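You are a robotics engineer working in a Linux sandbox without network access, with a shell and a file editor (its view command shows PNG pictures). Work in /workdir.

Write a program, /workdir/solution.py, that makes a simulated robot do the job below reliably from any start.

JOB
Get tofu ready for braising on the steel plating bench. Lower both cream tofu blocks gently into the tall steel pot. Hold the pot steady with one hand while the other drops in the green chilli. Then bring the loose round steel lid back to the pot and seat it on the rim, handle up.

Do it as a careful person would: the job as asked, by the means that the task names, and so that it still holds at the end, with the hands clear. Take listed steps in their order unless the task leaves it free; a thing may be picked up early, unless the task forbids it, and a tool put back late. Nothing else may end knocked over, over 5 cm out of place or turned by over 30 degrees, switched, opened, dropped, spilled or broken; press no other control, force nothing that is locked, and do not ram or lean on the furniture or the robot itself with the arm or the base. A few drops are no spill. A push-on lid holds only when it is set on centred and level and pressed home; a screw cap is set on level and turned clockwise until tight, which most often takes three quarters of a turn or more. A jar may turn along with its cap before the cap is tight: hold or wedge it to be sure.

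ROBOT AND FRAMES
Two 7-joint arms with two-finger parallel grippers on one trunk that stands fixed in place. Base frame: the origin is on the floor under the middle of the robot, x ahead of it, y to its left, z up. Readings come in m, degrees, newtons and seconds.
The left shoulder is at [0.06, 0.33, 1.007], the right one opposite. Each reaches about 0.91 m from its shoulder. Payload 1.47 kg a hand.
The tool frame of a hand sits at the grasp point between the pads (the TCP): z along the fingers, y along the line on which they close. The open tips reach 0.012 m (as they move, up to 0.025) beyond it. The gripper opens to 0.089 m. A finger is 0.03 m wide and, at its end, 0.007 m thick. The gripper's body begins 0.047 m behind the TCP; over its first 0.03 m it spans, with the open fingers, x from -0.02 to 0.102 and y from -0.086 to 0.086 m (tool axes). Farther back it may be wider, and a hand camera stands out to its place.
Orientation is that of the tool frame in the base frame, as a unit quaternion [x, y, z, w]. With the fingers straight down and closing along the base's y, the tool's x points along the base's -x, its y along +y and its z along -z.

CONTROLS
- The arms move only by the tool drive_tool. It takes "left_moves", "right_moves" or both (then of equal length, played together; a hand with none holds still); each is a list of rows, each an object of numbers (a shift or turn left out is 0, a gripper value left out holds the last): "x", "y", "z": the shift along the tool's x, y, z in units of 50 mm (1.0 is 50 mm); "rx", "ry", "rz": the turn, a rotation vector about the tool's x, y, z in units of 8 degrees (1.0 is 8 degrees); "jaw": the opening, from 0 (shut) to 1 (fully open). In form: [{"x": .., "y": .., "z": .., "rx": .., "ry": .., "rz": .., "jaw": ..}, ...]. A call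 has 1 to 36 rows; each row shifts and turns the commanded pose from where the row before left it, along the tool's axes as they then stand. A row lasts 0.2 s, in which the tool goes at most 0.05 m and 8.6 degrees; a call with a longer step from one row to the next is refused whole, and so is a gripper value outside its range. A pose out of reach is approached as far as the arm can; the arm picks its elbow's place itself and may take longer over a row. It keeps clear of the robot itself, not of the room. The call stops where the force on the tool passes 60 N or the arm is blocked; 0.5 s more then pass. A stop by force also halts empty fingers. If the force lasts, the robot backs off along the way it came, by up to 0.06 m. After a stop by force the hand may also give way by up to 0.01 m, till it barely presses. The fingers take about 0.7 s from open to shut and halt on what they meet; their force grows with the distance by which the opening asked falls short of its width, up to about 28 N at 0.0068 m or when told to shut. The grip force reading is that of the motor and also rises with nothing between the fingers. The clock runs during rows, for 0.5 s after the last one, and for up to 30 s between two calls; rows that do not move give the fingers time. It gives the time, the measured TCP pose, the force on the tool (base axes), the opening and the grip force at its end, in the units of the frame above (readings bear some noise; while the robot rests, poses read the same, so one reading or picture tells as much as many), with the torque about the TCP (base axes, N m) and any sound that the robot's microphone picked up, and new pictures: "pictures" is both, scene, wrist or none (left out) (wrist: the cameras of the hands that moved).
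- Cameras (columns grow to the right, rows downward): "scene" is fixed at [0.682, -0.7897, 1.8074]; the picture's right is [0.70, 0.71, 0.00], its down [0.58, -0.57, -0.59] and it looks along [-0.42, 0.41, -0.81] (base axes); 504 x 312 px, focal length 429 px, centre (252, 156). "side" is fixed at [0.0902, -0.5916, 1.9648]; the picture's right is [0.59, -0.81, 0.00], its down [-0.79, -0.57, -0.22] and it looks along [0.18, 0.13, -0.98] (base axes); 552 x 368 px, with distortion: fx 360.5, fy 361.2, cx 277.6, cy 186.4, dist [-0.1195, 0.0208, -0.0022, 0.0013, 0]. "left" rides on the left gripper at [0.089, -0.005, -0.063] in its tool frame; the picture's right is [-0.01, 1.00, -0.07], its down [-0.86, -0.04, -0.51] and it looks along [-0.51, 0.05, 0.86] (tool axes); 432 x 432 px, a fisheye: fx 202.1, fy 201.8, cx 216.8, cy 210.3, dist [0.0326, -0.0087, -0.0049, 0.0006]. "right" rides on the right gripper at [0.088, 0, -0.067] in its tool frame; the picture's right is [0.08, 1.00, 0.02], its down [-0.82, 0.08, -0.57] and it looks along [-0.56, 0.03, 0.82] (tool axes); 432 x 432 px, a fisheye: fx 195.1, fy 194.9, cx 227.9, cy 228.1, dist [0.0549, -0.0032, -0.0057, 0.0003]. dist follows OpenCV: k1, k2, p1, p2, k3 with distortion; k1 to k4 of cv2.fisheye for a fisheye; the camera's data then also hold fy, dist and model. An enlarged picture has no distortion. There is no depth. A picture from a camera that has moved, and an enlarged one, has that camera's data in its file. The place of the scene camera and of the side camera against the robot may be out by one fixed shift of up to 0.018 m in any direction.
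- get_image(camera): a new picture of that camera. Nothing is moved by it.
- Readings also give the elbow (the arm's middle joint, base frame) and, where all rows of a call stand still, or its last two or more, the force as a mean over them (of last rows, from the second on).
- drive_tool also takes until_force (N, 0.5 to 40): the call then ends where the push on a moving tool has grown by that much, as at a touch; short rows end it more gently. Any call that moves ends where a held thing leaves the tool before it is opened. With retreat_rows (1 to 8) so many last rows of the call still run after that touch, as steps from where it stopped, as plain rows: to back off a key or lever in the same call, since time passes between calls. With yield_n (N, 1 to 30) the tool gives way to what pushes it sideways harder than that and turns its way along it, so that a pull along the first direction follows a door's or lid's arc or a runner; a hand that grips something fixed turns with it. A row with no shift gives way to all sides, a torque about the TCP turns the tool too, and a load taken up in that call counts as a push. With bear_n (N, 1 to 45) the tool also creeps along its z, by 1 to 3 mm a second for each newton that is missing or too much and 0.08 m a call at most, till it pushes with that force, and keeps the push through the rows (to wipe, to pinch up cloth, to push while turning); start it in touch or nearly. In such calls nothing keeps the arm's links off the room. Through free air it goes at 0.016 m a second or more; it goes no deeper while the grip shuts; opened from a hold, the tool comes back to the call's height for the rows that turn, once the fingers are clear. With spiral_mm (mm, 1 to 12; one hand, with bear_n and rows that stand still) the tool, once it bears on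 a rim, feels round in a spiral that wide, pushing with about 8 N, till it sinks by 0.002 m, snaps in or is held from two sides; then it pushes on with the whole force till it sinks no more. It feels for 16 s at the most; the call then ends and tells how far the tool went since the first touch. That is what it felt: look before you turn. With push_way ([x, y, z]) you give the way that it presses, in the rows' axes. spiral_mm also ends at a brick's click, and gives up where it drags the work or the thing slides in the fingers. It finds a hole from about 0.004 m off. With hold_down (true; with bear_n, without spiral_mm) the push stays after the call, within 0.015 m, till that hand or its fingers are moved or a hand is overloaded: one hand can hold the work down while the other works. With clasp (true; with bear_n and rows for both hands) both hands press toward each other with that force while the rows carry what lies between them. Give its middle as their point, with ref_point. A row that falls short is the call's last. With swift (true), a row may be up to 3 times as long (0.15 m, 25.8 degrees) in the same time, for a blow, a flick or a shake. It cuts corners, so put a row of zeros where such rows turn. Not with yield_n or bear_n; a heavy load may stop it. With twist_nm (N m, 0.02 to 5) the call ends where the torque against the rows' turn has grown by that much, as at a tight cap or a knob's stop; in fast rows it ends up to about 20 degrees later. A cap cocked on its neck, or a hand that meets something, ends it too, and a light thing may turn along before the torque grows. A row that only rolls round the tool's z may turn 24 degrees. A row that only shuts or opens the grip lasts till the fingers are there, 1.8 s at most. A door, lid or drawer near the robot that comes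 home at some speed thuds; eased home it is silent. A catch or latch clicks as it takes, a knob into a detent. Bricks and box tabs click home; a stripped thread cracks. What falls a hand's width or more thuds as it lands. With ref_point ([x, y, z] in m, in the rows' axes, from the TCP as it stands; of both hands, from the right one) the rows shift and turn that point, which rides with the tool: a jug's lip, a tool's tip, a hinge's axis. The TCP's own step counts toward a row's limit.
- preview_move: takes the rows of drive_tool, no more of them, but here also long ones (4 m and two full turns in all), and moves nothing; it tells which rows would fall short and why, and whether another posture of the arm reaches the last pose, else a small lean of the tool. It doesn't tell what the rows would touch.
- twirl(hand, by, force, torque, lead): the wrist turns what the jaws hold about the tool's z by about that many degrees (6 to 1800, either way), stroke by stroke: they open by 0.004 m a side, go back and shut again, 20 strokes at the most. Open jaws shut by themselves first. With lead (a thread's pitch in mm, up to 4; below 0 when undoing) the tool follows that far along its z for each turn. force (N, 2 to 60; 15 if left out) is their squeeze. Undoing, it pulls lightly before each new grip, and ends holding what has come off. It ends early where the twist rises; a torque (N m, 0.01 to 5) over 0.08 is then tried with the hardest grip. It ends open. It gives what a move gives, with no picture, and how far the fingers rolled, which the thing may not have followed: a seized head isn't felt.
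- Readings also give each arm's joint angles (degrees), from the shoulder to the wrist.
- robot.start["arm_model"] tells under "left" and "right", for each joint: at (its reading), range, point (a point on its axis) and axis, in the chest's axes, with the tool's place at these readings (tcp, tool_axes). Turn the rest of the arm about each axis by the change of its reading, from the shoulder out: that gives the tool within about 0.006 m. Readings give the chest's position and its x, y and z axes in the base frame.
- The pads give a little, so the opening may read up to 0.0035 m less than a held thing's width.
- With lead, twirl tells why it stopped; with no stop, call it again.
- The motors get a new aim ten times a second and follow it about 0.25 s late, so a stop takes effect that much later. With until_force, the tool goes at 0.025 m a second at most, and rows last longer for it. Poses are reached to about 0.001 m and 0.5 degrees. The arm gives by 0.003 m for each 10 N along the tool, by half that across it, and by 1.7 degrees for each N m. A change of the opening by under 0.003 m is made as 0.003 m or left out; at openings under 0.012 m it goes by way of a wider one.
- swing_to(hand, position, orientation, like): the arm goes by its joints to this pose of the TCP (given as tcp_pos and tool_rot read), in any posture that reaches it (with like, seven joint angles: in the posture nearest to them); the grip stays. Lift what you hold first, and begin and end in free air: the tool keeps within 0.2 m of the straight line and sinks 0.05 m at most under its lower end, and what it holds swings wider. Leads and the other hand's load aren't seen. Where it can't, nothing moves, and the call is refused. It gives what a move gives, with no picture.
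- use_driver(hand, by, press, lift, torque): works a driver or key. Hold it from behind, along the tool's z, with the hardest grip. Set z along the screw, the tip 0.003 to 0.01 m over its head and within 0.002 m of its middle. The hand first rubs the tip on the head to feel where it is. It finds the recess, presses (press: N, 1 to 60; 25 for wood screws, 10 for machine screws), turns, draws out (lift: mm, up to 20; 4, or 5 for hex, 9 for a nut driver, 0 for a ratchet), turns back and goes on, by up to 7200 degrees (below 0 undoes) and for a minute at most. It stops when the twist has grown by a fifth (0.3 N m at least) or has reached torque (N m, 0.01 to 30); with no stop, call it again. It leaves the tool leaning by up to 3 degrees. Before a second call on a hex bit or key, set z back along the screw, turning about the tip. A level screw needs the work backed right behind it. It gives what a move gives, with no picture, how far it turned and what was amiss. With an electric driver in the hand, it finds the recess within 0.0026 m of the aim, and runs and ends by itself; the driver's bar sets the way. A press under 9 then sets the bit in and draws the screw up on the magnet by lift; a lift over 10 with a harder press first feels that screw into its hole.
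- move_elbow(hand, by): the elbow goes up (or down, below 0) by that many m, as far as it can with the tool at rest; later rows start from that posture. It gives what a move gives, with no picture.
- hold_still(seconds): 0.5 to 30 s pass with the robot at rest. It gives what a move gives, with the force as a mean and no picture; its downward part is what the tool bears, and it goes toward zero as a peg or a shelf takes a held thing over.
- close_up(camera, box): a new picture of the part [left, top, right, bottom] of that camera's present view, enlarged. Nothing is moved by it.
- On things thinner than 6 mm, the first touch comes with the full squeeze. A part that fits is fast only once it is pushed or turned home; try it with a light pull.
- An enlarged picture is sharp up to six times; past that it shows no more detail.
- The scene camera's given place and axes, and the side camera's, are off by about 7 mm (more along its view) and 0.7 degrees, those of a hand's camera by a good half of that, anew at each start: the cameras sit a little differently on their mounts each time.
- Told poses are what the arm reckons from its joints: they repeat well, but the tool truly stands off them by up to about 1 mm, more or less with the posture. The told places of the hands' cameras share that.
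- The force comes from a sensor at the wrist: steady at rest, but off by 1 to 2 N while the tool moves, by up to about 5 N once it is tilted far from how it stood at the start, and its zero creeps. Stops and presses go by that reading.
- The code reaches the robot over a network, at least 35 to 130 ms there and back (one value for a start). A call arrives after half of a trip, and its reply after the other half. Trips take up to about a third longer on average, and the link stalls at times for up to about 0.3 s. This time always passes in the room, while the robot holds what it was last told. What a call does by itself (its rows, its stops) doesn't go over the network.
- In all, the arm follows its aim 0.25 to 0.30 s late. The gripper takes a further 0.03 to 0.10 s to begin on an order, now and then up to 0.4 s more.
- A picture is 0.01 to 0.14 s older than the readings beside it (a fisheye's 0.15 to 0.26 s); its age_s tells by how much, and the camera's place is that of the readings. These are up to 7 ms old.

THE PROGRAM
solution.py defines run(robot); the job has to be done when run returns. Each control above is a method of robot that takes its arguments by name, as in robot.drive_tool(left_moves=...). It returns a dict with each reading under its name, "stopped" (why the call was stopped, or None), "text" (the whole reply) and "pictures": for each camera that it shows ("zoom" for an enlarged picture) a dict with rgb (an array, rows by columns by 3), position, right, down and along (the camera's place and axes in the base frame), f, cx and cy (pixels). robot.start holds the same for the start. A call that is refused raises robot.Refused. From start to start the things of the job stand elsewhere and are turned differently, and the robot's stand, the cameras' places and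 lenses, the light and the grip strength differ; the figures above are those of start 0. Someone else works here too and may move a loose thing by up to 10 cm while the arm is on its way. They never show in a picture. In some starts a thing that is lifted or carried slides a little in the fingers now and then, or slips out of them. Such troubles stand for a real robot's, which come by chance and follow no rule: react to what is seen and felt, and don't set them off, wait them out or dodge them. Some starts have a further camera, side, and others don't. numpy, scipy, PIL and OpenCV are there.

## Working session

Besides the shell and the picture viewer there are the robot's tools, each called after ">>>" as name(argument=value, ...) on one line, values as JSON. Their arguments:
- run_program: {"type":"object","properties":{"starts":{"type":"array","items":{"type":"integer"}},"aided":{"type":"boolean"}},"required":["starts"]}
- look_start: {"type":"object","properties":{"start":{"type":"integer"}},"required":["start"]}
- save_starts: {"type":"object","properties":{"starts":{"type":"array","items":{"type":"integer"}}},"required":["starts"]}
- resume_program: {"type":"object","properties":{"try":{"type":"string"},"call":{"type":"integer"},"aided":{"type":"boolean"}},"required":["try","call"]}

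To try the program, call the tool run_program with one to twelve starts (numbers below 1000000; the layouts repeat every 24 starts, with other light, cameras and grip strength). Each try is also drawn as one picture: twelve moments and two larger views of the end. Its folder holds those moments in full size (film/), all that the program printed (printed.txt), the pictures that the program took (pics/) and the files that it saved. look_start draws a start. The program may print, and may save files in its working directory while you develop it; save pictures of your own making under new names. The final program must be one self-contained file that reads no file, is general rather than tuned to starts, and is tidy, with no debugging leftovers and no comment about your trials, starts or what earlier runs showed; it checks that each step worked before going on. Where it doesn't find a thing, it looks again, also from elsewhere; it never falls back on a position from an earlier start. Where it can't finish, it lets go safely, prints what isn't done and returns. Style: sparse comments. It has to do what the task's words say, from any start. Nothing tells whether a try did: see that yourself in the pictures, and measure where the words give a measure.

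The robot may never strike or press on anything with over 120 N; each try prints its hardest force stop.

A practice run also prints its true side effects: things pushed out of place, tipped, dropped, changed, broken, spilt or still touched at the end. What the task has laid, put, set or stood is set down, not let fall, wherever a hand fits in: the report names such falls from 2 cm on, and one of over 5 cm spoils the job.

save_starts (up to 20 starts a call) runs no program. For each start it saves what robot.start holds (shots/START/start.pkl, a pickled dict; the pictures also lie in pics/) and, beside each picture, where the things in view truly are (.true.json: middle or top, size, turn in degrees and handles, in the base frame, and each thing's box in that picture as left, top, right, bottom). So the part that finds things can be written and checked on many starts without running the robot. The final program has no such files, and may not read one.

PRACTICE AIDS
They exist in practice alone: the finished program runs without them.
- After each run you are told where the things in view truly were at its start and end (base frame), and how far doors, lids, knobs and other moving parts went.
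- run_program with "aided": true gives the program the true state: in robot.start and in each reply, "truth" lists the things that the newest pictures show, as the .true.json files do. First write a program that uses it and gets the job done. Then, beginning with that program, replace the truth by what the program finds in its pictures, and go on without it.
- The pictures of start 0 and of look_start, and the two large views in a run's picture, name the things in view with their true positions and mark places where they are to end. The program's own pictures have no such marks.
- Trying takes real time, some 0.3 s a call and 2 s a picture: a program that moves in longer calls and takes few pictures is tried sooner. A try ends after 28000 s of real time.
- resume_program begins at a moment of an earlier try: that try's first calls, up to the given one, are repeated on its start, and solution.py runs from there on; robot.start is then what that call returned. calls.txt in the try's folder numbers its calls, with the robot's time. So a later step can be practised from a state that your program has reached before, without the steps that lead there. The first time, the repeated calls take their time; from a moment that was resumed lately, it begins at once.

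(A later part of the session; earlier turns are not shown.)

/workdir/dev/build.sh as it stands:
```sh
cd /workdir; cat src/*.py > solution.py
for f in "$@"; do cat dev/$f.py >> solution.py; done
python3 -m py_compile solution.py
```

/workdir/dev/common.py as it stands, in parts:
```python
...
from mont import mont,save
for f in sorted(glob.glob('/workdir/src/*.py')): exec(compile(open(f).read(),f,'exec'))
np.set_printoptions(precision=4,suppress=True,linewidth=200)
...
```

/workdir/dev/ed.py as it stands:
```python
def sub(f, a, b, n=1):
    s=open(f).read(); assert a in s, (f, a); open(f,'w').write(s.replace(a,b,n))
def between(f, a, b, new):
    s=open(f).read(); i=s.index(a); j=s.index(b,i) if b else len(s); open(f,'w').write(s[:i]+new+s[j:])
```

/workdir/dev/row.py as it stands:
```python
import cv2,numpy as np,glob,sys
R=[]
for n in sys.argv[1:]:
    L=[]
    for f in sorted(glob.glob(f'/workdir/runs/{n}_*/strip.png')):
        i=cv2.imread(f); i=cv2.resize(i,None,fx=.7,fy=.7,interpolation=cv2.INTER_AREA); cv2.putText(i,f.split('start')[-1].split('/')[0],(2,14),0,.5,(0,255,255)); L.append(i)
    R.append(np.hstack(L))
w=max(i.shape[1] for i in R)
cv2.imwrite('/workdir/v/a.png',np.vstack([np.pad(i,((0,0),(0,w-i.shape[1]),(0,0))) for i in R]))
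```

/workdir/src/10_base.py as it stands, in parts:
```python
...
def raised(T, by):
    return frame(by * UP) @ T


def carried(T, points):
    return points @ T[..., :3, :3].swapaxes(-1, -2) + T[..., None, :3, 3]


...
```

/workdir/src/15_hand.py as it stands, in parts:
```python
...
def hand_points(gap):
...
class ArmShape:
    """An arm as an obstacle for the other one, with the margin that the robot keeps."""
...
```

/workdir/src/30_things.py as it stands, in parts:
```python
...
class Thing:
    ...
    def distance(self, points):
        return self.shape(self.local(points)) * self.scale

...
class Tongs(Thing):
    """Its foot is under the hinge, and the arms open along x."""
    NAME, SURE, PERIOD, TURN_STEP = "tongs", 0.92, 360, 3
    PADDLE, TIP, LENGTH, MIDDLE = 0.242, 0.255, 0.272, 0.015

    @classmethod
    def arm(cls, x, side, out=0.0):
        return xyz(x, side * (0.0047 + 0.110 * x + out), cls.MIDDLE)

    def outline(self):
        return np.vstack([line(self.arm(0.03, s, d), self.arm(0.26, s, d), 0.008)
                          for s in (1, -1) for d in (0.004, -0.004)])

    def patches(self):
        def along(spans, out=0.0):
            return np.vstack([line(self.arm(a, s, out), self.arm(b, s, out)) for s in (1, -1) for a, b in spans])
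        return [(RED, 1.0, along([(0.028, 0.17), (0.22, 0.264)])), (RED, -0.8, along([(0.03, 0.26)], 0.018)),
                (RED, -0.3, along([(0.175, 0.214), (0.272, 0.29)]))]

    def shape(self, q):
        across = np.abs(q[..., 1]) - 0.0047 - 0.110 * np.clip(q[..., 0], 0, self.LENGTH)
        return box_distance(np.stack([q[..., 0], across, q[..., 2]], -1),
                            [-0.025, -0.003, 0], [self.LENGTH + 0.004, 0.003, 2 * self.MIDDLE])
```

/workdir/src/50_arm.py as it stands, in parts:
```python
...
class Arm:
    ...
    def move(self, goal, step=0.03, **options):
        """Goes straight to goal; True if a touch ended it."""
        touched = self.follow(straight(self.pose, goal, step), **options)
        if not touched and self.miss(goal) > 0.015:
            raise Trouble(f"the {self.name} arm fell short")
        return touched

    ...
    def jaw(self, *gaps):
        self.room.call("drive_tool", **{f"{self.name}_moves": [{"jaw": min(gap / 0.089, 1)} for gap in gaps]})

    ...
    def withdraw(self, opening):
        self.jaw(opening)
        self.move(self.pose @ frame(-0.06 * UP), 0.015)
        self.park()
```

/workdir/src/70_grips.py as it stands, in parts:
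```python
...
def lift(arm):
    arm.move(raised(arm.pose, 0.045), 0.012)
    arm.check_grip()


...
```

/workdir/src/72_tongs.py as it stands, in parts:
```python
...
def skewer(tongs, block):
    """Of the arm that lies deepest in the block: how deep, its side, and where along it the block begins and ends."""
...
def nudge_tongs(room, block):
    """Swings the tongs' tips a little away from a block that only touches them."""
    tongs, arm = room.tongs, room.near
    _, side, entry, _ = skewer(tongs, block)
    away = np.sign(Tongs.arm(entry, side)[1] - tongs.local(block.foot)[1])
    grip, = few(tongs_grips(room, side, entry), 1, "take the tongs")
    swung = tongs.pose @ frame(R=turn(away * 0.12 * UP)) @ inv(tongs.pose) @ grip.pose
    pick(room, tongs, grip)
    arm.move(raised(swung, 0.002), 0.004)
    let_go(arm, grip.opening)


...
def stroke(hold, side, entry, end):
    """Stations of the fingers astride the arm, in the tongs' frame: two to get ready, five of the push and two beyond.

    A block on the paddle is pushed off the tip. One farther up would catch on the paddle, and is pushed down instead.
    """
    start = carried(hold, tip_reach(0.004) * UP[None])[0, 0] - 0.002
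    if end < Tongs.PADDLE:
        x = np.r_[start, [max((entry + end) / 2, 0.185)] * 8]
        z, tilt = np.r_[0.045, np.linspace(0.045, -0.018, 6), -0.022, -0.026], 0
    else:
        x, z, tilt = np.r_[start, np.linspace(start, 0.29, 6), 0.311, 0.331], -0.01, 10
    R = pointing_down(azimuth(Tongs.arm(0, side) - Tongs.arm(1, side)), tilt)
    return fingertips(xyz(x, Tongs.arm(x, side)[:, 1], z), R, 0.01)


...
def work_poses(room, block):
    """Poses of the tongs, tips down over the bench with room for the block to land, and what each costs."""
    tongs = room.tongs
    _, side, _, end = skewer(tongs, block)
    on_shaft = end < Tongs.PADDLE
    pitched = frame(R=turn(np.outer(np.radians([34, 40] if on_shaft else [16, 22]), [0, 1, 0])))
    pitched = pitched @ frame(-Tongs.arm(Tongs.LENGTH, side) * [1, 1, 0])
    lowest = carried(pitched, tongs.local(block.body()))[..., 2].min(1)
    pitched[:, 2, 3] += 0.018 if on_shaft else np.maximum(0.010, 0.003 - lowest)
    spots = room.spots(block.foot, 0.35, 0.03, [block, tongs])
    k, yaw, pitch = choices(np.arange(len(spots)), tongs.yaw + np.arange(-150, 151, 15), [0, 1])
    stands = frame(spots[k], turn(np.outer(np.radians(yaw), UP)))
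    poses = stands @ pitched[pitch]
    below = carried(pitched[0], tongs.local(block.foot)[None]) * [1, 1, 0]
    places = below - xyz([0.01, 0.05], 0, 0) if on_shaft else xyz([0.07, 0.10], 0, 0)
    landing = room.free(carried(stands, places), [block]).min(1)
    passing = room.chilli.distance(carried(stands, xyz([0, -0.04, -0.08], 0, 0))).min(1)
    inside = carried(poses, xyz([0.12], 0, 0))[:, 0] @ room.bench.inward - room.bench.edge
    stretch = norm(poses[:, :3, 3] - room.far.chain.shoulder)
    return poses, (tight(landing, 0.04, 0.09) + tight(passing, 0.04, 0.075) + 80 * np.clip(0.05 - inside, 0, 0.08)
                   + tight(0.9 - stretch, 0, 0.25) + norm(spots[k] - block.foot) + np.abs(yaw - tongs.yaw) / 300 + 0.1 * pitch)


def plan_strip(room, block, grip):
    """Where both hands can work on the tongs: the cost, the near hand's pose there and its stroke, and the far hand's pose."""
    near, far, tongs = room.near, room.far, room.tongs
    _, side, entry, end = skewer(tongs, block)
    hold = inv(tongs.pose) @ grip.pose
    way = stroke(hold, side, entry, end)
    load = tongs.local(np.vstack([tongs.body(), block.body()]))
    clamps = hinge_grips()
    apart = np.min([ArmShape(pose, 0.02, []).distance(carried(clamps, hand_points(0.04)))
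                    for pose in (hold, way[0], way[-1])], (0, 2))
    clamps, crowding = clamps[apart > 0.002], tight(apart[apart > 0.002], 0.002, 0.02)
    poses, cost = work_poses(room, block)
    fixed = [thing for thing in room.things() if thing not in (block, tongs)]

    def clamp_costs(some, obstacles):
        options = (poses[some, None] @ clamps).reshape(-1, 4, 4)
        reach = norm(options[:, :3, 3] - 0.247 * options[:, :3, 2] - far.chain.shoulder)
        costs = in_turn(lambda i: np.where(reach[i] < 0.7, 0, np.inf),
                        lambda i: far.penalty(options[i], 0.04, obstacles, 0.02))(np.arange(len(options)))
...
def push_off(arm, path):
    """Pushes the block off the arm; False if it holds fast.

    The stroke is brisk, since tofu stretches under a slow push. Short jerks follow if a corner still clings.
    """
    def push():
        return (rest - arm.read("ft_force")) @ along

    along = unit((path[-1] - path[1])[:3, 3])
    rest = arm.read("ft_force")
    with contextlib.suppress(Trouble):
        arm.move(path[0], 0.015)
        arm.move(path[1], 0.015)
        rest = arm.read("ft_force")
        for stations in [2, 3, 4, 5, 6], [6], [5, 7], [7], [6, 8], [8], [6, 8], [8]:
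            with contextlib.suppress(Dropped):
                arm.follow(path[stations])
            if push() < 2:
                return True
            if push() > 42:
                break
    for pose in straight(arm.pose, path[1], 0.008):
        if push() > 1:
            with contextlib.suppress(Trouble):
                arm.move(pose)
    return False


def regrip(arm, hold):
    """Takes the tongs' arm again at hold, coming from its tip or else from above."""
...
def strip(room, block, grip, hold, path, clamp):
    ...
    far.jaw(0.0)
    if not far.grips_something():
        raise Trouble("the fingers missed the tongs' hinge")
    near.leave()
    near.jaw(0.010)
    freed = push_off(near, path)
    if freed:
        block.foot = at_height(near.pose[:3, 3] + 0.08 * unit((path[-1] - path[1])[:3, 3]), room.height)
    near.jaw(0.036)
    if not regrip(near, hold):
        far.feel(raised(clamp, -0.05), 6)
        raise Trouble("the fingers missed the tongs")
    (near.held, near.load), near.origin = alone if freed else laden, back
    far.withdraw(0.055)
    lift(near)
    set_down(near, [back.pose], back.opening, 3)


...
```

>>> run_program(starts=[120,132,137,138,142,143], aided=true)

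```text
start 120: the program ran to its end; ended at 93 s after 41 calls; force stops 0; side effects: none; picture: runs/095_start120/film.png
truly, at the start (base frame, m): tofu block middle [0.524, -0.366, 0.834]; soup pot middle [0.385, -0.459, 0.909], turned 83.0 degrees; tofu block middle [0.623, -0.277, 0.834]; chilli middle [0.562, -0.183, 0.829], turned -128.0 degrees; pot lid middle [0.065, -0.669, 0.839], turned -112.0 degrees
truly, at the end (base frame, m): tofu block middle [0.397, -0.449, 0.849]; soup pot middle [0.385, -0.459, 0.909], turned 83.0 degrees; tofu block middle [0.602, -0.266, 0.834]; chilli middle [0.562, -0.183, 0.829], turned -128.0 degrees; pot lid middle [0.065, -0.669, 0.839], turned -112.0 degrees; induction plate heat dial middle [0.636, -0.492, 0.855], turned to 210.0 degrees (shut 210.0, open 0.0); tongs middle [0.711, -0.326, 0.835], turned -165.0 degrees; rice bowl middle [0.351, -0.371, 0.63], turned -14.0 degrees; rice bowl middle [0.351, -0.371, 0.616], turned -133.0 degrees; rice bowl middle [0.351, -0.372, 0.602], turned -155.0 degrees
truly, parts that move: induction plate heat dial turns from 210 (shut) to 0 (open) degrees: 210 at the start, 210 to 210 on the way, 210 at the end
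t34 1 1 15 5 landed -0.041 0.087 sides [48. 69. 51. 68.] top 0.037

start 132: the program ran to its end; ended at 90 s after 46 calls; force stops 0; side effects: none; picture: runs/095_start132/film.png
truly, at the start (base frame, m): tofu block middle [0.508, -0.411, 0.844]; soup pot middle [0.401, -0.507, 0.919], turned -47.0 degrees; tofu block middle [0.612, -0.323, 0.845]; chilli middle [0.673, -0.225, 0.839], turned -160.0 degrees; pot lid middle [0.1, -0.675, 0.849], turned -179.0 degrees
truly, at the end (base frame, m): tofu block middle [0.424, -0.484, 0.86]; soup pot middle [0.401, -0.507, 0.919], turned -47.0 degrees; tofu block middle [0.516, -0.278, 0.845]; chilli middle [0.673, -0.225, 0.839], turned -160.0 degrees; pot lid middle [0.1, -0.675, 0.849], turned -179.0 degrees; tongs middle [0.679, -0.376, 0.844], turned -170.0 degrees; induction plate heat dial middle [0.618, -0.539, 0.866], turned to 210.0 degrees (shut 210.0, open 0.0); side plate middle [0.751, -0.065, 0.864], turned 169.0 degrees; side plate middle [0.751, -0.065, 0.853], turned -50.0 degrees; side plate middle [0.752, -0.065, 0.842], turned 164.0 degrees; rice bowl middle [0.404, -0.427, 0.641], turned -9.0 degrees
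truly, parts that move: induction plate heat dial turns from 210 (shut) to 0 (open) degrees: 210 at the start, 210 to 210 on the way, 210 at the end
t34 0 0 36 16 13 9 11 0 landed -0.006 -0.027 sides [48. 71. 52. 70.] top 0.040

start 137: the program ran to its end; ended at 95 s after 50 calls; force stops 0; side effects: none; picture: runs/095_start137/film.png
truly, at the start (base frame, m): tofu block middle [0.521, -0.342, 0.841]; soup pot middle [0.424, -0.532, 0.916], turned 113.0 degrees; tofu block middle [0.615, -0.251, 0.841]; chilli middle [0.301, -0.364, 0.836], turned 3.0 degrees; pot lid middle [0.115, -0.644, 0.846], turned 74.0 degrees
truly, at the end (base frame, m): tofu block middle [0.409, -0.518, 0.847]; soup pot middle [0.424, -0.532, 0.916], turned 113.0 degrees; tofu block middle [0.613, -0.252, 0.842]; chilli middle [0.301, -0.364, 0.836], turned 3.0 degrees; pot lid middle [0.115, -0.644, 0.846], turned 74.0 degrees; tongs middle [0.714, -0.268, 0.842], turned -146.0 degrees; induction plate heat dial middle [0.638, -0.464, 0.862], turned to 210.0 degrees (shut 210.0, open 0.0); side plate middle [0.749, 0.008, 0.861], turned 120.0 degrees; side plate middle [0.749, 0.007, 0.85], turned -98.0 degrees; side plate middle [0.75, 0.007, 0.839], turned 115.0 degrees; sizzle board middle [0.936, -0.117, 0.934], turned 154.0 degrees; sizzle board middle [0.935, -0.116, 0.91], turned 153.0 degrees; sizzle board middle [0.935, -0.117, 0.886], turned 153.0 degrees; induction plate middle [0.817, -0.537, 0.858], turned -136.0 degrees; sizzle plate middle [0.831, -0.551, 0.909], turned 134.0 degrees; sizzle board middle [0.935, -0.117, 0.862], turned 154.0 degrees
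truly, parts that move: induction plate heat dial turns from 210 (shut) to 0 (open) degrees: 210 at the start, 210 to 210 on the way, 210 at the end
t40 1 0 13 10 12 11 13 13 13 12 6 4 2 landed -0.037 0.112 sides [49. 77. 45. 89.] top 0.053

start 138: the program ran to its end; ended at 91 s after 41 calls; force stops 0; side effects: none; picture: runs/095_start138/film.png
truly, at the start (base frame, m): tofu block middle [0.531, -0.388, 0.826]; soup pot middle [0.434, -0.552, 0.901], turned 139.0 degrees; tofu block middle [0.621, -0.294, 0.827]; chilli middle [0.574, -0.16, 0.821], turned 47.0 degrees; pot lid middle [0.192, -0.633, 0.831], turned 160.0 degrees
truly, at the end (base frame, m): tofu block middle [0.443, -0.544, 0.842]; soup pot middle [0.434, -0.552, 0.901], turned 139.0 degrees; tofu block middle [0.593, -0.301, 0.826]; chilli middle [0.574, -0.16, 0.821], turned 47.0 degrees; pot lid middle [0.192, -0.633, 0.831], turned 160.0 degrees; induction plate heat dial middle [0.65, -0.508, 0.848], turned to 210.0 degrees (shut 210.0, open 0.0); tongs middle [0.719, -0.304, 0.828], turned -135.0 degrees; side plate middle [0.754, -0.04, 0.846], turned -165.0 degrees; side plate middle [0.568, -0.339, 0.602], turned 42.0 degrees; side plate middle [0.755, -0.04, 0.835], turned -23.0 degrees
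truly, parts that move: induction plate heat dial turns from 210 (shut) to 0 (open) degrees: 210 at the start, 210 to 210 on the way, 210 at the end
t40 1 1 17 2 2 landed 0.006 0.056 sides [48. 84. 58. 68.] top 0.030

start 142: the program ran to its end; ended at 94 s after 43 calls; force stops 0; side effects: none; picture: runs/095_start142/film.png
truly, at the start (base frame, m): tofu block middle [0.57, -0.284, 0.839]; soup pot middle [0.43, -0.391, 0.915], turned 58.0 degrees; tofu block middle [0.656, -0.186, 0.84]; chilli middle [0.694, -0.07, 0.835], turned 177.0 degrees; pot lid middle [0.234, -0.567, 0.845], turned 61.0 degrees
truly, at the end (base frame, m): tofu block middle [0.417, -0.422, 0.845]; soup pot middle [0.43, -0.391, 0.915], turned 58.0 degrees; tofu block middle [0.584, -0.155, 0.839]; chilli middle [0.694, -0.07, 0.835], turned 177.0 degrees; pot lid middle [0.234, -0.567, 0.845], turned 61.0 degrees; tongs middle [0.743, -0.214, 0.84], turned -156.0 degrees; side plate middle [0.751, 0.086, 0.86], turned 114.0 degrees; side plate middle [0.751, 0.085, 0.849], turned -104.0 degrees; side plate middle [0.752, 0.085, 0.838], turned 109.0 degrees; side plate middle [0.547, -0.187, 0.67], turned -131.0 degrees; induction plate heat dial middle [0.697, -0.395, 0.861], turned to 210.0 degrees (shut 210.0, open 0.0); side plate middle [0.548, -0.188, 0.648], turned 134.0 degrees; side plate middle [0.548, -0.188, 0.626], turned -83.0 degrees; side plate middle [0.547, -0.188, 0.615], turned 56.0 degrees
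truly, parts that move: induction plate heat dial turns from 210 (shut) to 0 (open) degrees: 210 at the start, 210 to 210 on the way, 210 at the end
t34 1 0 31 7 2 0 landed 0.003 -0.021 sides [47. 68. 49. 68.] top 0.032

start 143: the program ran to its end; ended at 23 s after 10 calls; force stops 0; side effects: none; picture: runs/095_start143/film.png
truly, at the start (base frame, m): tofu block middle [0.559, -0.263, 0.843]; soup pot middle [0.475, -0.398, 0.918], turned -41.0 degrees; tofu block middle [0.638, -0.16, 0.843]; chilli middle [0.624, -0.041, 0.838], turned -172.0 degrees; pot lid middle [0.193, -0.636, 0.848], turned 88.0 degrees
truly, at the end (base frame, m): tofu block middle [0.49, -0.374, 0.858]; soup pot middle [0.475, -0.398, 0.918], turned -41.0 degrees; tofu block middle [0.638, -0.16, 0.843]; chilli middle [0.624, -0.041, 0.838], turned -172.0 degrees; pot lid middle [0.193, -0.636, 0.848], turned 88.0 degrees; induction plate heat dial middle [0.691, -0.368, 0.865], turned to 210.0 degrees (shut 210.0, open 0.0); bench cloth middle [0.649, -0.603, 0.829], its own corners [[0.744, -0.551, 0.829], [0.743, -0.552, 0.831], [0.616, -0.703, 0.83], [0.619, -0.705, 0.829]], 53% lying open; takeaway tray middle [0.397, -0.689, 0.852], turned -121.0 degrees; takeaway tray middle [0.397, -0.689, 0.846], turned -121.0 degrees
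truly, parts that move: induction plate heat dial turns from 210 (shut) to 0 (open) degrees: 210 at the start, 210 to 210 on the way, 210 at the end
TypeError: 'NoneType' object is not subscriptable
```

```bash
cd /workdir; python3 dev/row.py 095
```

```text
(no output)
```

View /workdir/v/a.png

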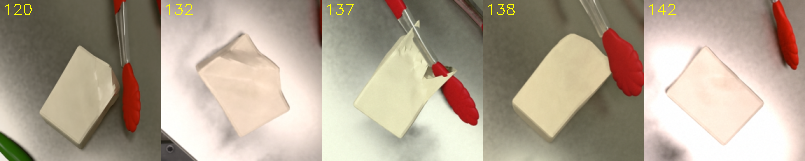

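```bash
cd /workdir/dev; cat > e_.py <<'E'
from ed import *
S='/workdir/src/'; T=S+'72_tongs.py'
sub(S+'30_things.py','PADDLE, TIP, LENGTH, MIDDLE = 0.242,','SHAFT, TIP, LENGTH, MIDDLE = 0.175,')
sub(T,'if end < Tongs.PADDLE:','if entry < Tongs.SHAFT:')
sub(T,'''    _, side, _, end = skewer(tongs, block)
    on_shaft = end < Tongs.PADDLE''','''    _, side, entry, _ = skewer(tongs, block)
    on_shaft = entry < Tongs.SHAFT''')
sub(T,'np.linspace(0.045, -0.018, 6), -0.022, -0.026]','np.linspace(0.045, -0.014, 6), -0.019, -0.023]')
sub(T,'+= 0.018 if on_shaft else','+= 0.002 if on_shaft else')
sub(T,'[34, 40] if on_shaft','[38, 33] if on_shaft')
sub(T,'+ 0.1 * pitch','+ 0.5 * pitch')
sub(T,'[16, 22]','[22, 16]')
between(T,'    apart = np.min([ArmShape','    clamps, crowding','''    apart = np.min([ArmShape(pose, 0.02, []).distance(carried(clamps, hand_points(gap))).min(1)
                    for pose, gap in [(hold, 0.04), (way[0], 0.02), (way[-1], 0.02)]], axis=0)
''')
sub(T,'''            if push() < 2:
''','''            if push() < (6 if along[2] < -0.6 else 2):
''')
sub(T,'''    near.jaw(0.036)
    if not regrip(near, hold):''','''    far.move(raised(clamp, 0.018))
    near.jaw(0.036)
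    if not regrip(near, raised(hold, 0.018)):''')
sub(T,'''    far.withdraw(0.055)
    lift(near)
''','''    far.withdraw(0.055)
    near.move(raised(hold, 0.045), 0.012)
''')
E
python3 e_.py; cd ..; bash dev/build.sh; cd dev; python3 t_pl.py; cd ..; sed -n '/^def work_poses/,/^def push_off/p' src/72_tongs.py
```

```text
0 11.6(3) 1s | 1 2.6(10) 1s | 12 4.7(9) 1s | 17 6.3(3) 2s | 18 5.8(3) 1s | 22 3.9(8) 1s | 23 5.3(9) 2s | 3 5.3(4) 1s | 4 2.6(9) 2s | 5 1.9(4) 1s | 8 5.3(4) 1s | 13 2.7(5) 1s | 14 2.3(12) 1s | 19 4.9(3) 2s | def work_poses(room, block):
    """Poses of the tongs, tips down over the bench with room for the block to land, and what each costs."""
    tongs = room.tongs
    _, side, entry, _ = skewer(tongs, block)
    on_shaft = entry < Tongs.SHAFT
    pitched = frame(R=turn(np.outer(np.radians([38, 33] if on_shaft else [22, 16]), [0, 1, 0])))
    pitched = pitched @ frame(-Tongs.arm(Tongs.LENGTH, side) * [1, 1, 0])
    lowest = carried(pitched, tongs.local(block.body()))[..., 2].min(1)
    pitched[:, 2, 3] += 0.002 if on_shaft else np.maximum(0.010, 0.003 - lowest)
    spots = room.spots(block.foot, 0.35, 0.03, [block, tongs])
    k, yaw, pitch = choices(np.arange(len(spots)), tongs.yaw + np.arange(-150, 151, 15), [0, 1])
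    stands = frame(spots[k], turn(np.outer(np.radians(yaw), UP)))
    poses = stands @ pitched[pitch]
    below = carried(pitched[0], tongs.local(block.foot)[None]) * [1, 1, 0]
    places = below - xyz([0.01, 0.05], 0, 0) if on_shaft else xyz([0.07, 0.10], 0, 0)
    landing = room.free(carried(stands, places), [block]).min(1)
    passing = room.chilli.distance(carried(stands, xyz([0, -0.04, -0.08], 0, 0))).min(1)
    inside = carried(poses, xyz([0.12], 0, 0))[:, 0] @ room.bench.inward - room.bench.edge
    stretch = norm(poses[:, :3, 3] - room.far.chain.shoulder)
    return poses, (tight(landing, 0.04, 0.09) + tight(passing, 0.04, 0.075) + 80 * np.clip(0.05 - inside, 0, 0.08)
                   + tight(0.9 - stretch, 0, 0.25) + norm(spots[k] - block.foot) + np.abs(yaw - tongs.yaw) / 300 + 0.5 * pitch)


def plan_strip(room, block, grip):
    """Where both hands can work on the tongs: the cost, the near hand's pose there and its stroke, and the far hand's pose."""
    near, far, tongs = room.near, room.far, room.tongs
    _, side, entry, end = skewer(tongs, block)
    hold = inv(tongs.pose) @ grip.pose
    way = stroke(hold, side, entry, end)
    load = tongs.local(np.vstack([tongs.body(), block.body()]))
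    clamps = hinge_grips()
    apart = np.min([ArmShape(pose, 0.02, []).distance(carried(clamps, hand_points(gap))).min(1)
                    for pose, gap in [(hold, 0.04), (way[0], 0.02), (way[-1], 0.02)]], axis=0)
    clamps, crowding = clamps[apart > 0.002], tight(apart[apart > 0.002], 0.002, 0.02)
    poses, cost = work_poses(room, block)
    fixed = [thing for thing in room.things() if thing not in (block, tongs)]

    def clamp_costs(some, obstacles):
        options = (poses[some, None] @ clamps).reshape(-1, 4, 4)
        reach = norm(options[:, :3, 3] - 0.247 * options[:, :3, 2] - far.chain.shoulder)
        costs = in_turn(lambda i: np.where(reach[i] < 0.7, 0, np.inf),
                        lambda i: far.penalty(options[i], 0.04, obstacles, 0.02))(np.arange(len(options)))
        return costs.reshape(len(some), -1) + crowding

    found = ranked(cost, in_turn(lambda some: near.penalty(above_bench(room, poses[some] @ way[-1]), 0.03, fixed) / 2,
                                 lambda some: near.penalty(poses[some] @ way[1], 0.03, fixed, 0) / 2,
                                 lambda some: near.penalty(poses[some] @ hold, 0.03, fixed, load=carried(inv(hold), load)),
                                 lambda some: clamp_costs(some, fixed).min(1, initial=np.inf)), 60)
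    plans = []
    for total, best in itertools.islice(found, 12):
        start, path = poses[best] @ hold, above_bench(room, poses[best] @ way)
        costs = clamp_costs([best], fixed + [near.shape(pose, 0.02) for pose in (start, path[0], path[-1])])[0]
        if np.isfinite(costs.min()):
            plans.append((total + costs.min(), start, path, poses[best] @ clamps[costs.argmin()]))
        if len(plans) == 3:
            break
    return min(plans, key=lambda plan: plan[0], default=None)


def push_off(arm, path):
```

```bash
cd /workdir/dev; cat > e_.py <<'E'
from ed import *
S='/workdir/src/'; T=S+'72_tongs.py'
sub(T,'[38, 33] if on_shaft','[40, 35] if on_shaft')
sub(T,'''    far.move(raised(clamp, 0.018))
    near.jaw(0.036)
    if not regrip(near, raised(hold, 0.018)):''','''    near.jaw(0.036)
    if not regrip(near, hold):''')
sub(T,'''    near.move(raised(hold, 0.045), 0.012)
''','''    lift(near)
''')
E
python3 e_.py; cd ..; bash dev/build.sh; grep -A4 "^def tight" src/*.py | cut -d- -f2-; cd dev; python3 t_pl.py;  cd ..; bash dev/build.sh hooks world x_var x_all
```

```text
src/15_hand.py:def tight(room, least, ample):
    """A penalty that is 0 with ample room, 2 with the least that will do, and infinite below that."""
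    return np.where(room >= least, 2 * np.clip((ample - room) / (ample - least), 0, 1)**2, np.inf)


0 11.6(3) 2s | 1 2.5(11) 1s | 12 4.9(10) 1s | 17 6.3(3) 2s | 18 5.8(3) 1s | 22 4.1(8) 2s | 23 5.0(10) 2s | 3 5.3(4) 1s | 4 2.6(9) 2s | 5 1.9(4) 1s | 8 5.3(4) 1s | 13 2.7(5) 1s | 14 2.3(12) 1s | 19 4.9(3) 2s | 
```

>>> run_program(starts=[120,132,137,138,142,143], aided=true)

```text
start 120: the program ran to its end; ended at 101 s after 60 calls; force stops 0; side effects: tongs was pushed out of place; tongs is still touched; tongs/arm is still touched; picture: runs/096_start120/film.png
truly, at the start (base frame, m): tofu block middle [0.524, -0.366, 0.834]; soup pot middle [0.385, -0.459, 0.909], turned 83.0 degrees; tofu block middle [0.623, -0.277, 0.834]; chilli middle [0.562, -0.183, 0.829], turned -128.0 degrees; pot lid middle [0.065, -0.669, 0.839], turned -112.0 degrees
truly, at the end (base frame, m): tofu block middle [0.396, -0.449, 0.849]; soup pot middle [0.385, -0.459, 0.909], turned 83.0 degrees; tofu block middle [0.523, -0.329, 0.834]; chilli middle [0.562, -0.183, 0.829], turned -128.0 degrees; pot lid middle [0.065, -0.669, 0.839], turned -112.0 degrees; tongs middle [0.504, -0.22, 0.872], turned -70.0 degrees; side plate middle [0.586, -0.275, 0.609], turned 85.0 degrees; side plate middle [0.772, 0.0, 0.854], turned 111.0 degrees; side plate middle [0.772, 0.0, 0.843], turned -107.0 degrees; side plate middle [0.773, -0.001, 0.832], turned 106.0 degrees; induction plate heat dial middle [0.636, -0.492, 0.855], turned to 210.0 degrees (shut 210.0, open 0.0); side plate middle [0.586, -0.274, 0.587], turned -101.0 degrees; rice bowl middle [0.351, -0.371, 0.63], turned -14.0 degrees; side plate middle [0.586, -0.274, 0.566], turned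 -49.0 degrees; rice bowl middle [0.351, -0.371, 0.616], turned -133.0 degrees; rice bowl middle [0.351, -0.372, 0.602], turned -155.0 degrees
truly, parts that move: induction plate heat dial turns from 210 (shut) to 0 (open) degrees: 210 at the start, 210 to 210 on the way, 210 at the end
t26 1 1 16 12 10 8 11 10 10 9 7 6 6 6 5 3 the fingers missed the tongs landed -0.047 0.008 sides [51. 64. 47. 68.] top 0.031

start 132: the program ran to its end; ended at 87 s after 40 calls; force stops 0; side effects: none; picture: runs/096_start132/film.png
truly, at the start (base frame, m): tofu block middle [0.508, -0.411, 0.844]; soup pot middle [0.401, -0.507, 0.919], turned -47.0 degrees; tofu block middle [0.612, -0.323, 0.845]; chilli middle [0.673, -0.225, 0.839], turned -160.0 degrees; pot lid middle [0.1, -0.675, 0.849], turned -179.0 degrees
truly, at the end (base frame, m): tofu block middle [0.428, -0.484, 0.86]; soup pot middle [0.401, -0.507, 0.919], turned -47.0 degrees; tofu block middle [0.523, -0.301, 0.844]; chilli middle [0.673, -0.225, 0.839], turned -160.0 degrees; pot lid middle [0.1, -0.675, 0.849], turned -179.0 degrees; tongs middle [0.679, -0.376, 0.844], turned -170.0 degrees; side plate middle [0.751, -0.065, 0.864], turned 169.0 degrees; side plate middle [0.751, -0.065, 0.853], turned -50.0 degrees; induction plate heat dial middle [0.618, -0.539, 0.866], turned to 210.0 degrees (shut 210.0, open 0.0); side plate middle [0.752, -0.065, 0.842], turned 164.0 degrees
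truly, parts that move: induction plate heat dial turns from 210 (shut) to 0 (open) degrees: 210 at the start, 210 to 210 on the way, 210 at the end
t40 0 0 0 landed 0.014 -0.026 sides [68. 48. 69. 48.] top 0.030

start 137: the program ran to its end; ended at 106 s after 45 calls; force stops 0; side effects: none; picture: runs/096_start137/film.png
truly, at the start (base frame, m): tofu block middle [0.521, -0.342, 0.841]; soup pot middle [0.424, -0.532, 0.916], turned 113.0 degrees; tofu block middle [0.615, -0.251, 0.841]; chilli middle [0.301, -0.364, 0.836], turned 3.0 degrees; pot lid middle [0.115, -0.644, 0.846], turned 74.0 degrees
truly, at the end (base frame, m): tofu block middle [0.411, -0.507, 0.847]; soup pot middle [0.424, -0.532, 0.916], turned 113.0 degrees; tofu block middle [0.501, -0.375, 0.841]; chilli middle [0.301, -0.364, 0.836], turned 3.0 degrees; pot lid middle [0.115, -0.644, 0.846], turned 74.0 degrees; induction plate heat dial middle [0.638, -0.464, 0.862], turned to 210.0 degrees (shut 210.0, open 0.0); tongs middle [0.712, -0.268, 0.841], turned -148.0 degrees; bench cloth middle [0.563, -0.691, 0.827], its own corners [[0.665, -0.652, 0.826], [0.664, -0.653, 0.828], [0.517, -0.786, 0.828], [0.519, -0.788, 0.826]], 53% lying open; sizzle plate middle [0.831, -0.551, 0.909], turned 134.0 degrees; induction plate middle [0.817, -0.537, 0.858], turned -136.0 degrees
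truly, parts that move: induction plate heat dial turns from 210 (shut) to 0 (open) degrees: 210 at the start, 210 to 210 on the way, 210 at the end
t26 0 0 1 landed 0.044 -0.026 sides [49. 68. 52. 69.] top 0.029

start 138: the program ran to its end; ended at 96 s after 43 calls; force stops 0; side effects: none; picture: runs/096_start138/film.png
truly, at the start (base frame, m): tofu block middle [0.531, -0.388, 0.826]; soup pot middle [0.434, -0.552, 0.901], turned 139.0 degrees; tofu block middle [0.621, -0.294, 0.827]; chilli middle [0.574, -0.16, 0.821], turned 47.0 degrees; pot lid middle [0.192, -0.633, 0.831], turned 160.0 degrees
truly, at the end (base frame, m): tofu block middle [0.443, -0.544, 0.842]; soup pot middle [0.434, -0.552, 0.901], turned 139.0 degrees; tofu block middle [0.55, -0.463, 0.826]; chilli middle [0.574, -0.16, 0.821], turned 47.0 degrees; pot lid middle [0.192, -0.633, 0.831], turned 160.0 degrees; induction plate heat dial middle [0.65, -0.508, 0.848], turned to 210.0 degrees (shut 210.0, open 0.0); tongs middle [0.721, -0.304, 0.826], turned -137.0 degrees; bench cloth middle [0.581, -0.736, 0.813], its own corners [[0.682, -0.695, 0.812], [0.681, -0.696, 0.814], [0.537, -0.832, 0.814], [0.539, -0.834, 0.812]], 53% lying open; sizzle plate middle [0.845, -0.591, 0.894], turned 135.0 degrees; induction plate middle [0.831, -0.576, 0.844], turned -135.0 degrees; takeaway tray middle [0.322, -0.783, 0.835], turned -138.0 degrees; side plate middle [0.568, -0.339, 0.602], turned 42.0 degrees; takeaway tray middle [0.322, -0.783, 0.829], turned -138.0 degrees
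truly, parts that move: induction plate heat dial turns from 210 (shut) to 0 (open) degrees: 210 at the start, 210 to 210 on the way, 210 at the end
t32 1 1 8 8 9 1 landed 0.072 -0.006 sides [75. 49. 68. 48.] top 0.032

start 142: the program ran to its end; ended at 90 s after 40 calls; force stops 0; side effects: none; picture: runs/096_start142/film.png
truly, at the start (base frame, m): tofu block middle [0.57, -0.284, 0.839]; soup pot middle [0.43, -0.391, 0.915], turned 58.0 degrees; tofu block middle [0.656, -0.186, 0.84]; chilli middle [0.694, -0.07, 0.835], turned 177.0 degrees; pot lid middle [0.234, -0.567, 0.845], turned 61.0 degrees
truly, at the end (base frame, m): tofu block middle [0.424, -0.398, 0.855]; soup pot middle [0.43, -0.391, 0.915], turned 58.0 degrees; tofu block middle [0.641, -0.198, 0.852]; chilli middle [0.694, -0.07, 0.835], turned 177.0 degrees; pot lid middle [0.234, -0.567, 0.845], turned 61.0 degrees; tongs middle [0.742, -0.217, 0.849], turned -157.0 degrees; side plate middle [0.751, 0.086, 0.86], turned 114.0 degrees; side plate middle [0.751, 0.085, 0.849], turned -104.0 degrees; side plate middle [0.752, 0.085, 0.838], turned 109.0 degrees; induction plate heat dial middle [0.697, -0.395, 0.861], turned to 210.0 degrees (shut 210.0, open 0.0); side plate middle [0.547, -0.187, 0.67], turned -131.0 degrees; side plate middle [0.548, -0.188, 0.648], turned 134.0 degrees; side plate middle [0.548, -0.188, 0.626], turned -83.0 degrees; side plate middle [0.547, -0.188, 0.615], turned 56.0 degrees
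truly, parts that move: induction plate heat dial turns from 210 (shut) to 0 (open) degrees: 210 at the start, 210 to 210 on the way, 210 at the end
t35 1 0 5 landed 0.044 0.035 sides [66. 55. 67. 54.] top 0.065

start 143: the program ran to its end; ended at 87 s after 41 calls; force stops 0; side effects: none; picture: runs/096_start143/film.png
truly, at the start (base frame, m): tofu block middle [0.559, -0.263, 0.843]; soup pot middle [0.475, -0.398, 0.918], turned -41.0 degrees; tofu block middle [0.638, -0.16, 0.843]; chilli middle [0.624, -0.041, 0.838], turned -172.0 degrees; pot lid middle [0.193, -0.636, 0.848], turned 88.0 degrees
truly, at the end (base frame, m): tofu block middle [0.483, -0.385, 0.858]; soup pot middle [0.475, -0.398, 0.918], turned -41.0 degrees; tofu block middle [0.484, -0.193, 0.852]; chilli middle [0.624, -0.041, 0.838], turned -172.0 degrees; pot lid middle [0.193, -0.636, 0.848], turned 88.0 degrees; tongs middle [0.715, -0.163, 0.843], turned -119.0 degrees; induction plate heat dial middle [0.691, -0.368, 0.865], turned to 210.0 degrees (shut 210.0, open 0.0)
truly, parts that move: induction plate heat dial turns from 210 (shut) to 0 (open) degrees: 210 at the start, 210 to 210 on the way, 210 at the end
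t40 1 1 1 landed -0.075 -0.028 sides [32. 71. 41. 68.] top 0.049
```

```bash
cd /workdir; python3 dev/row.py 096
```

```text
(no output)
```

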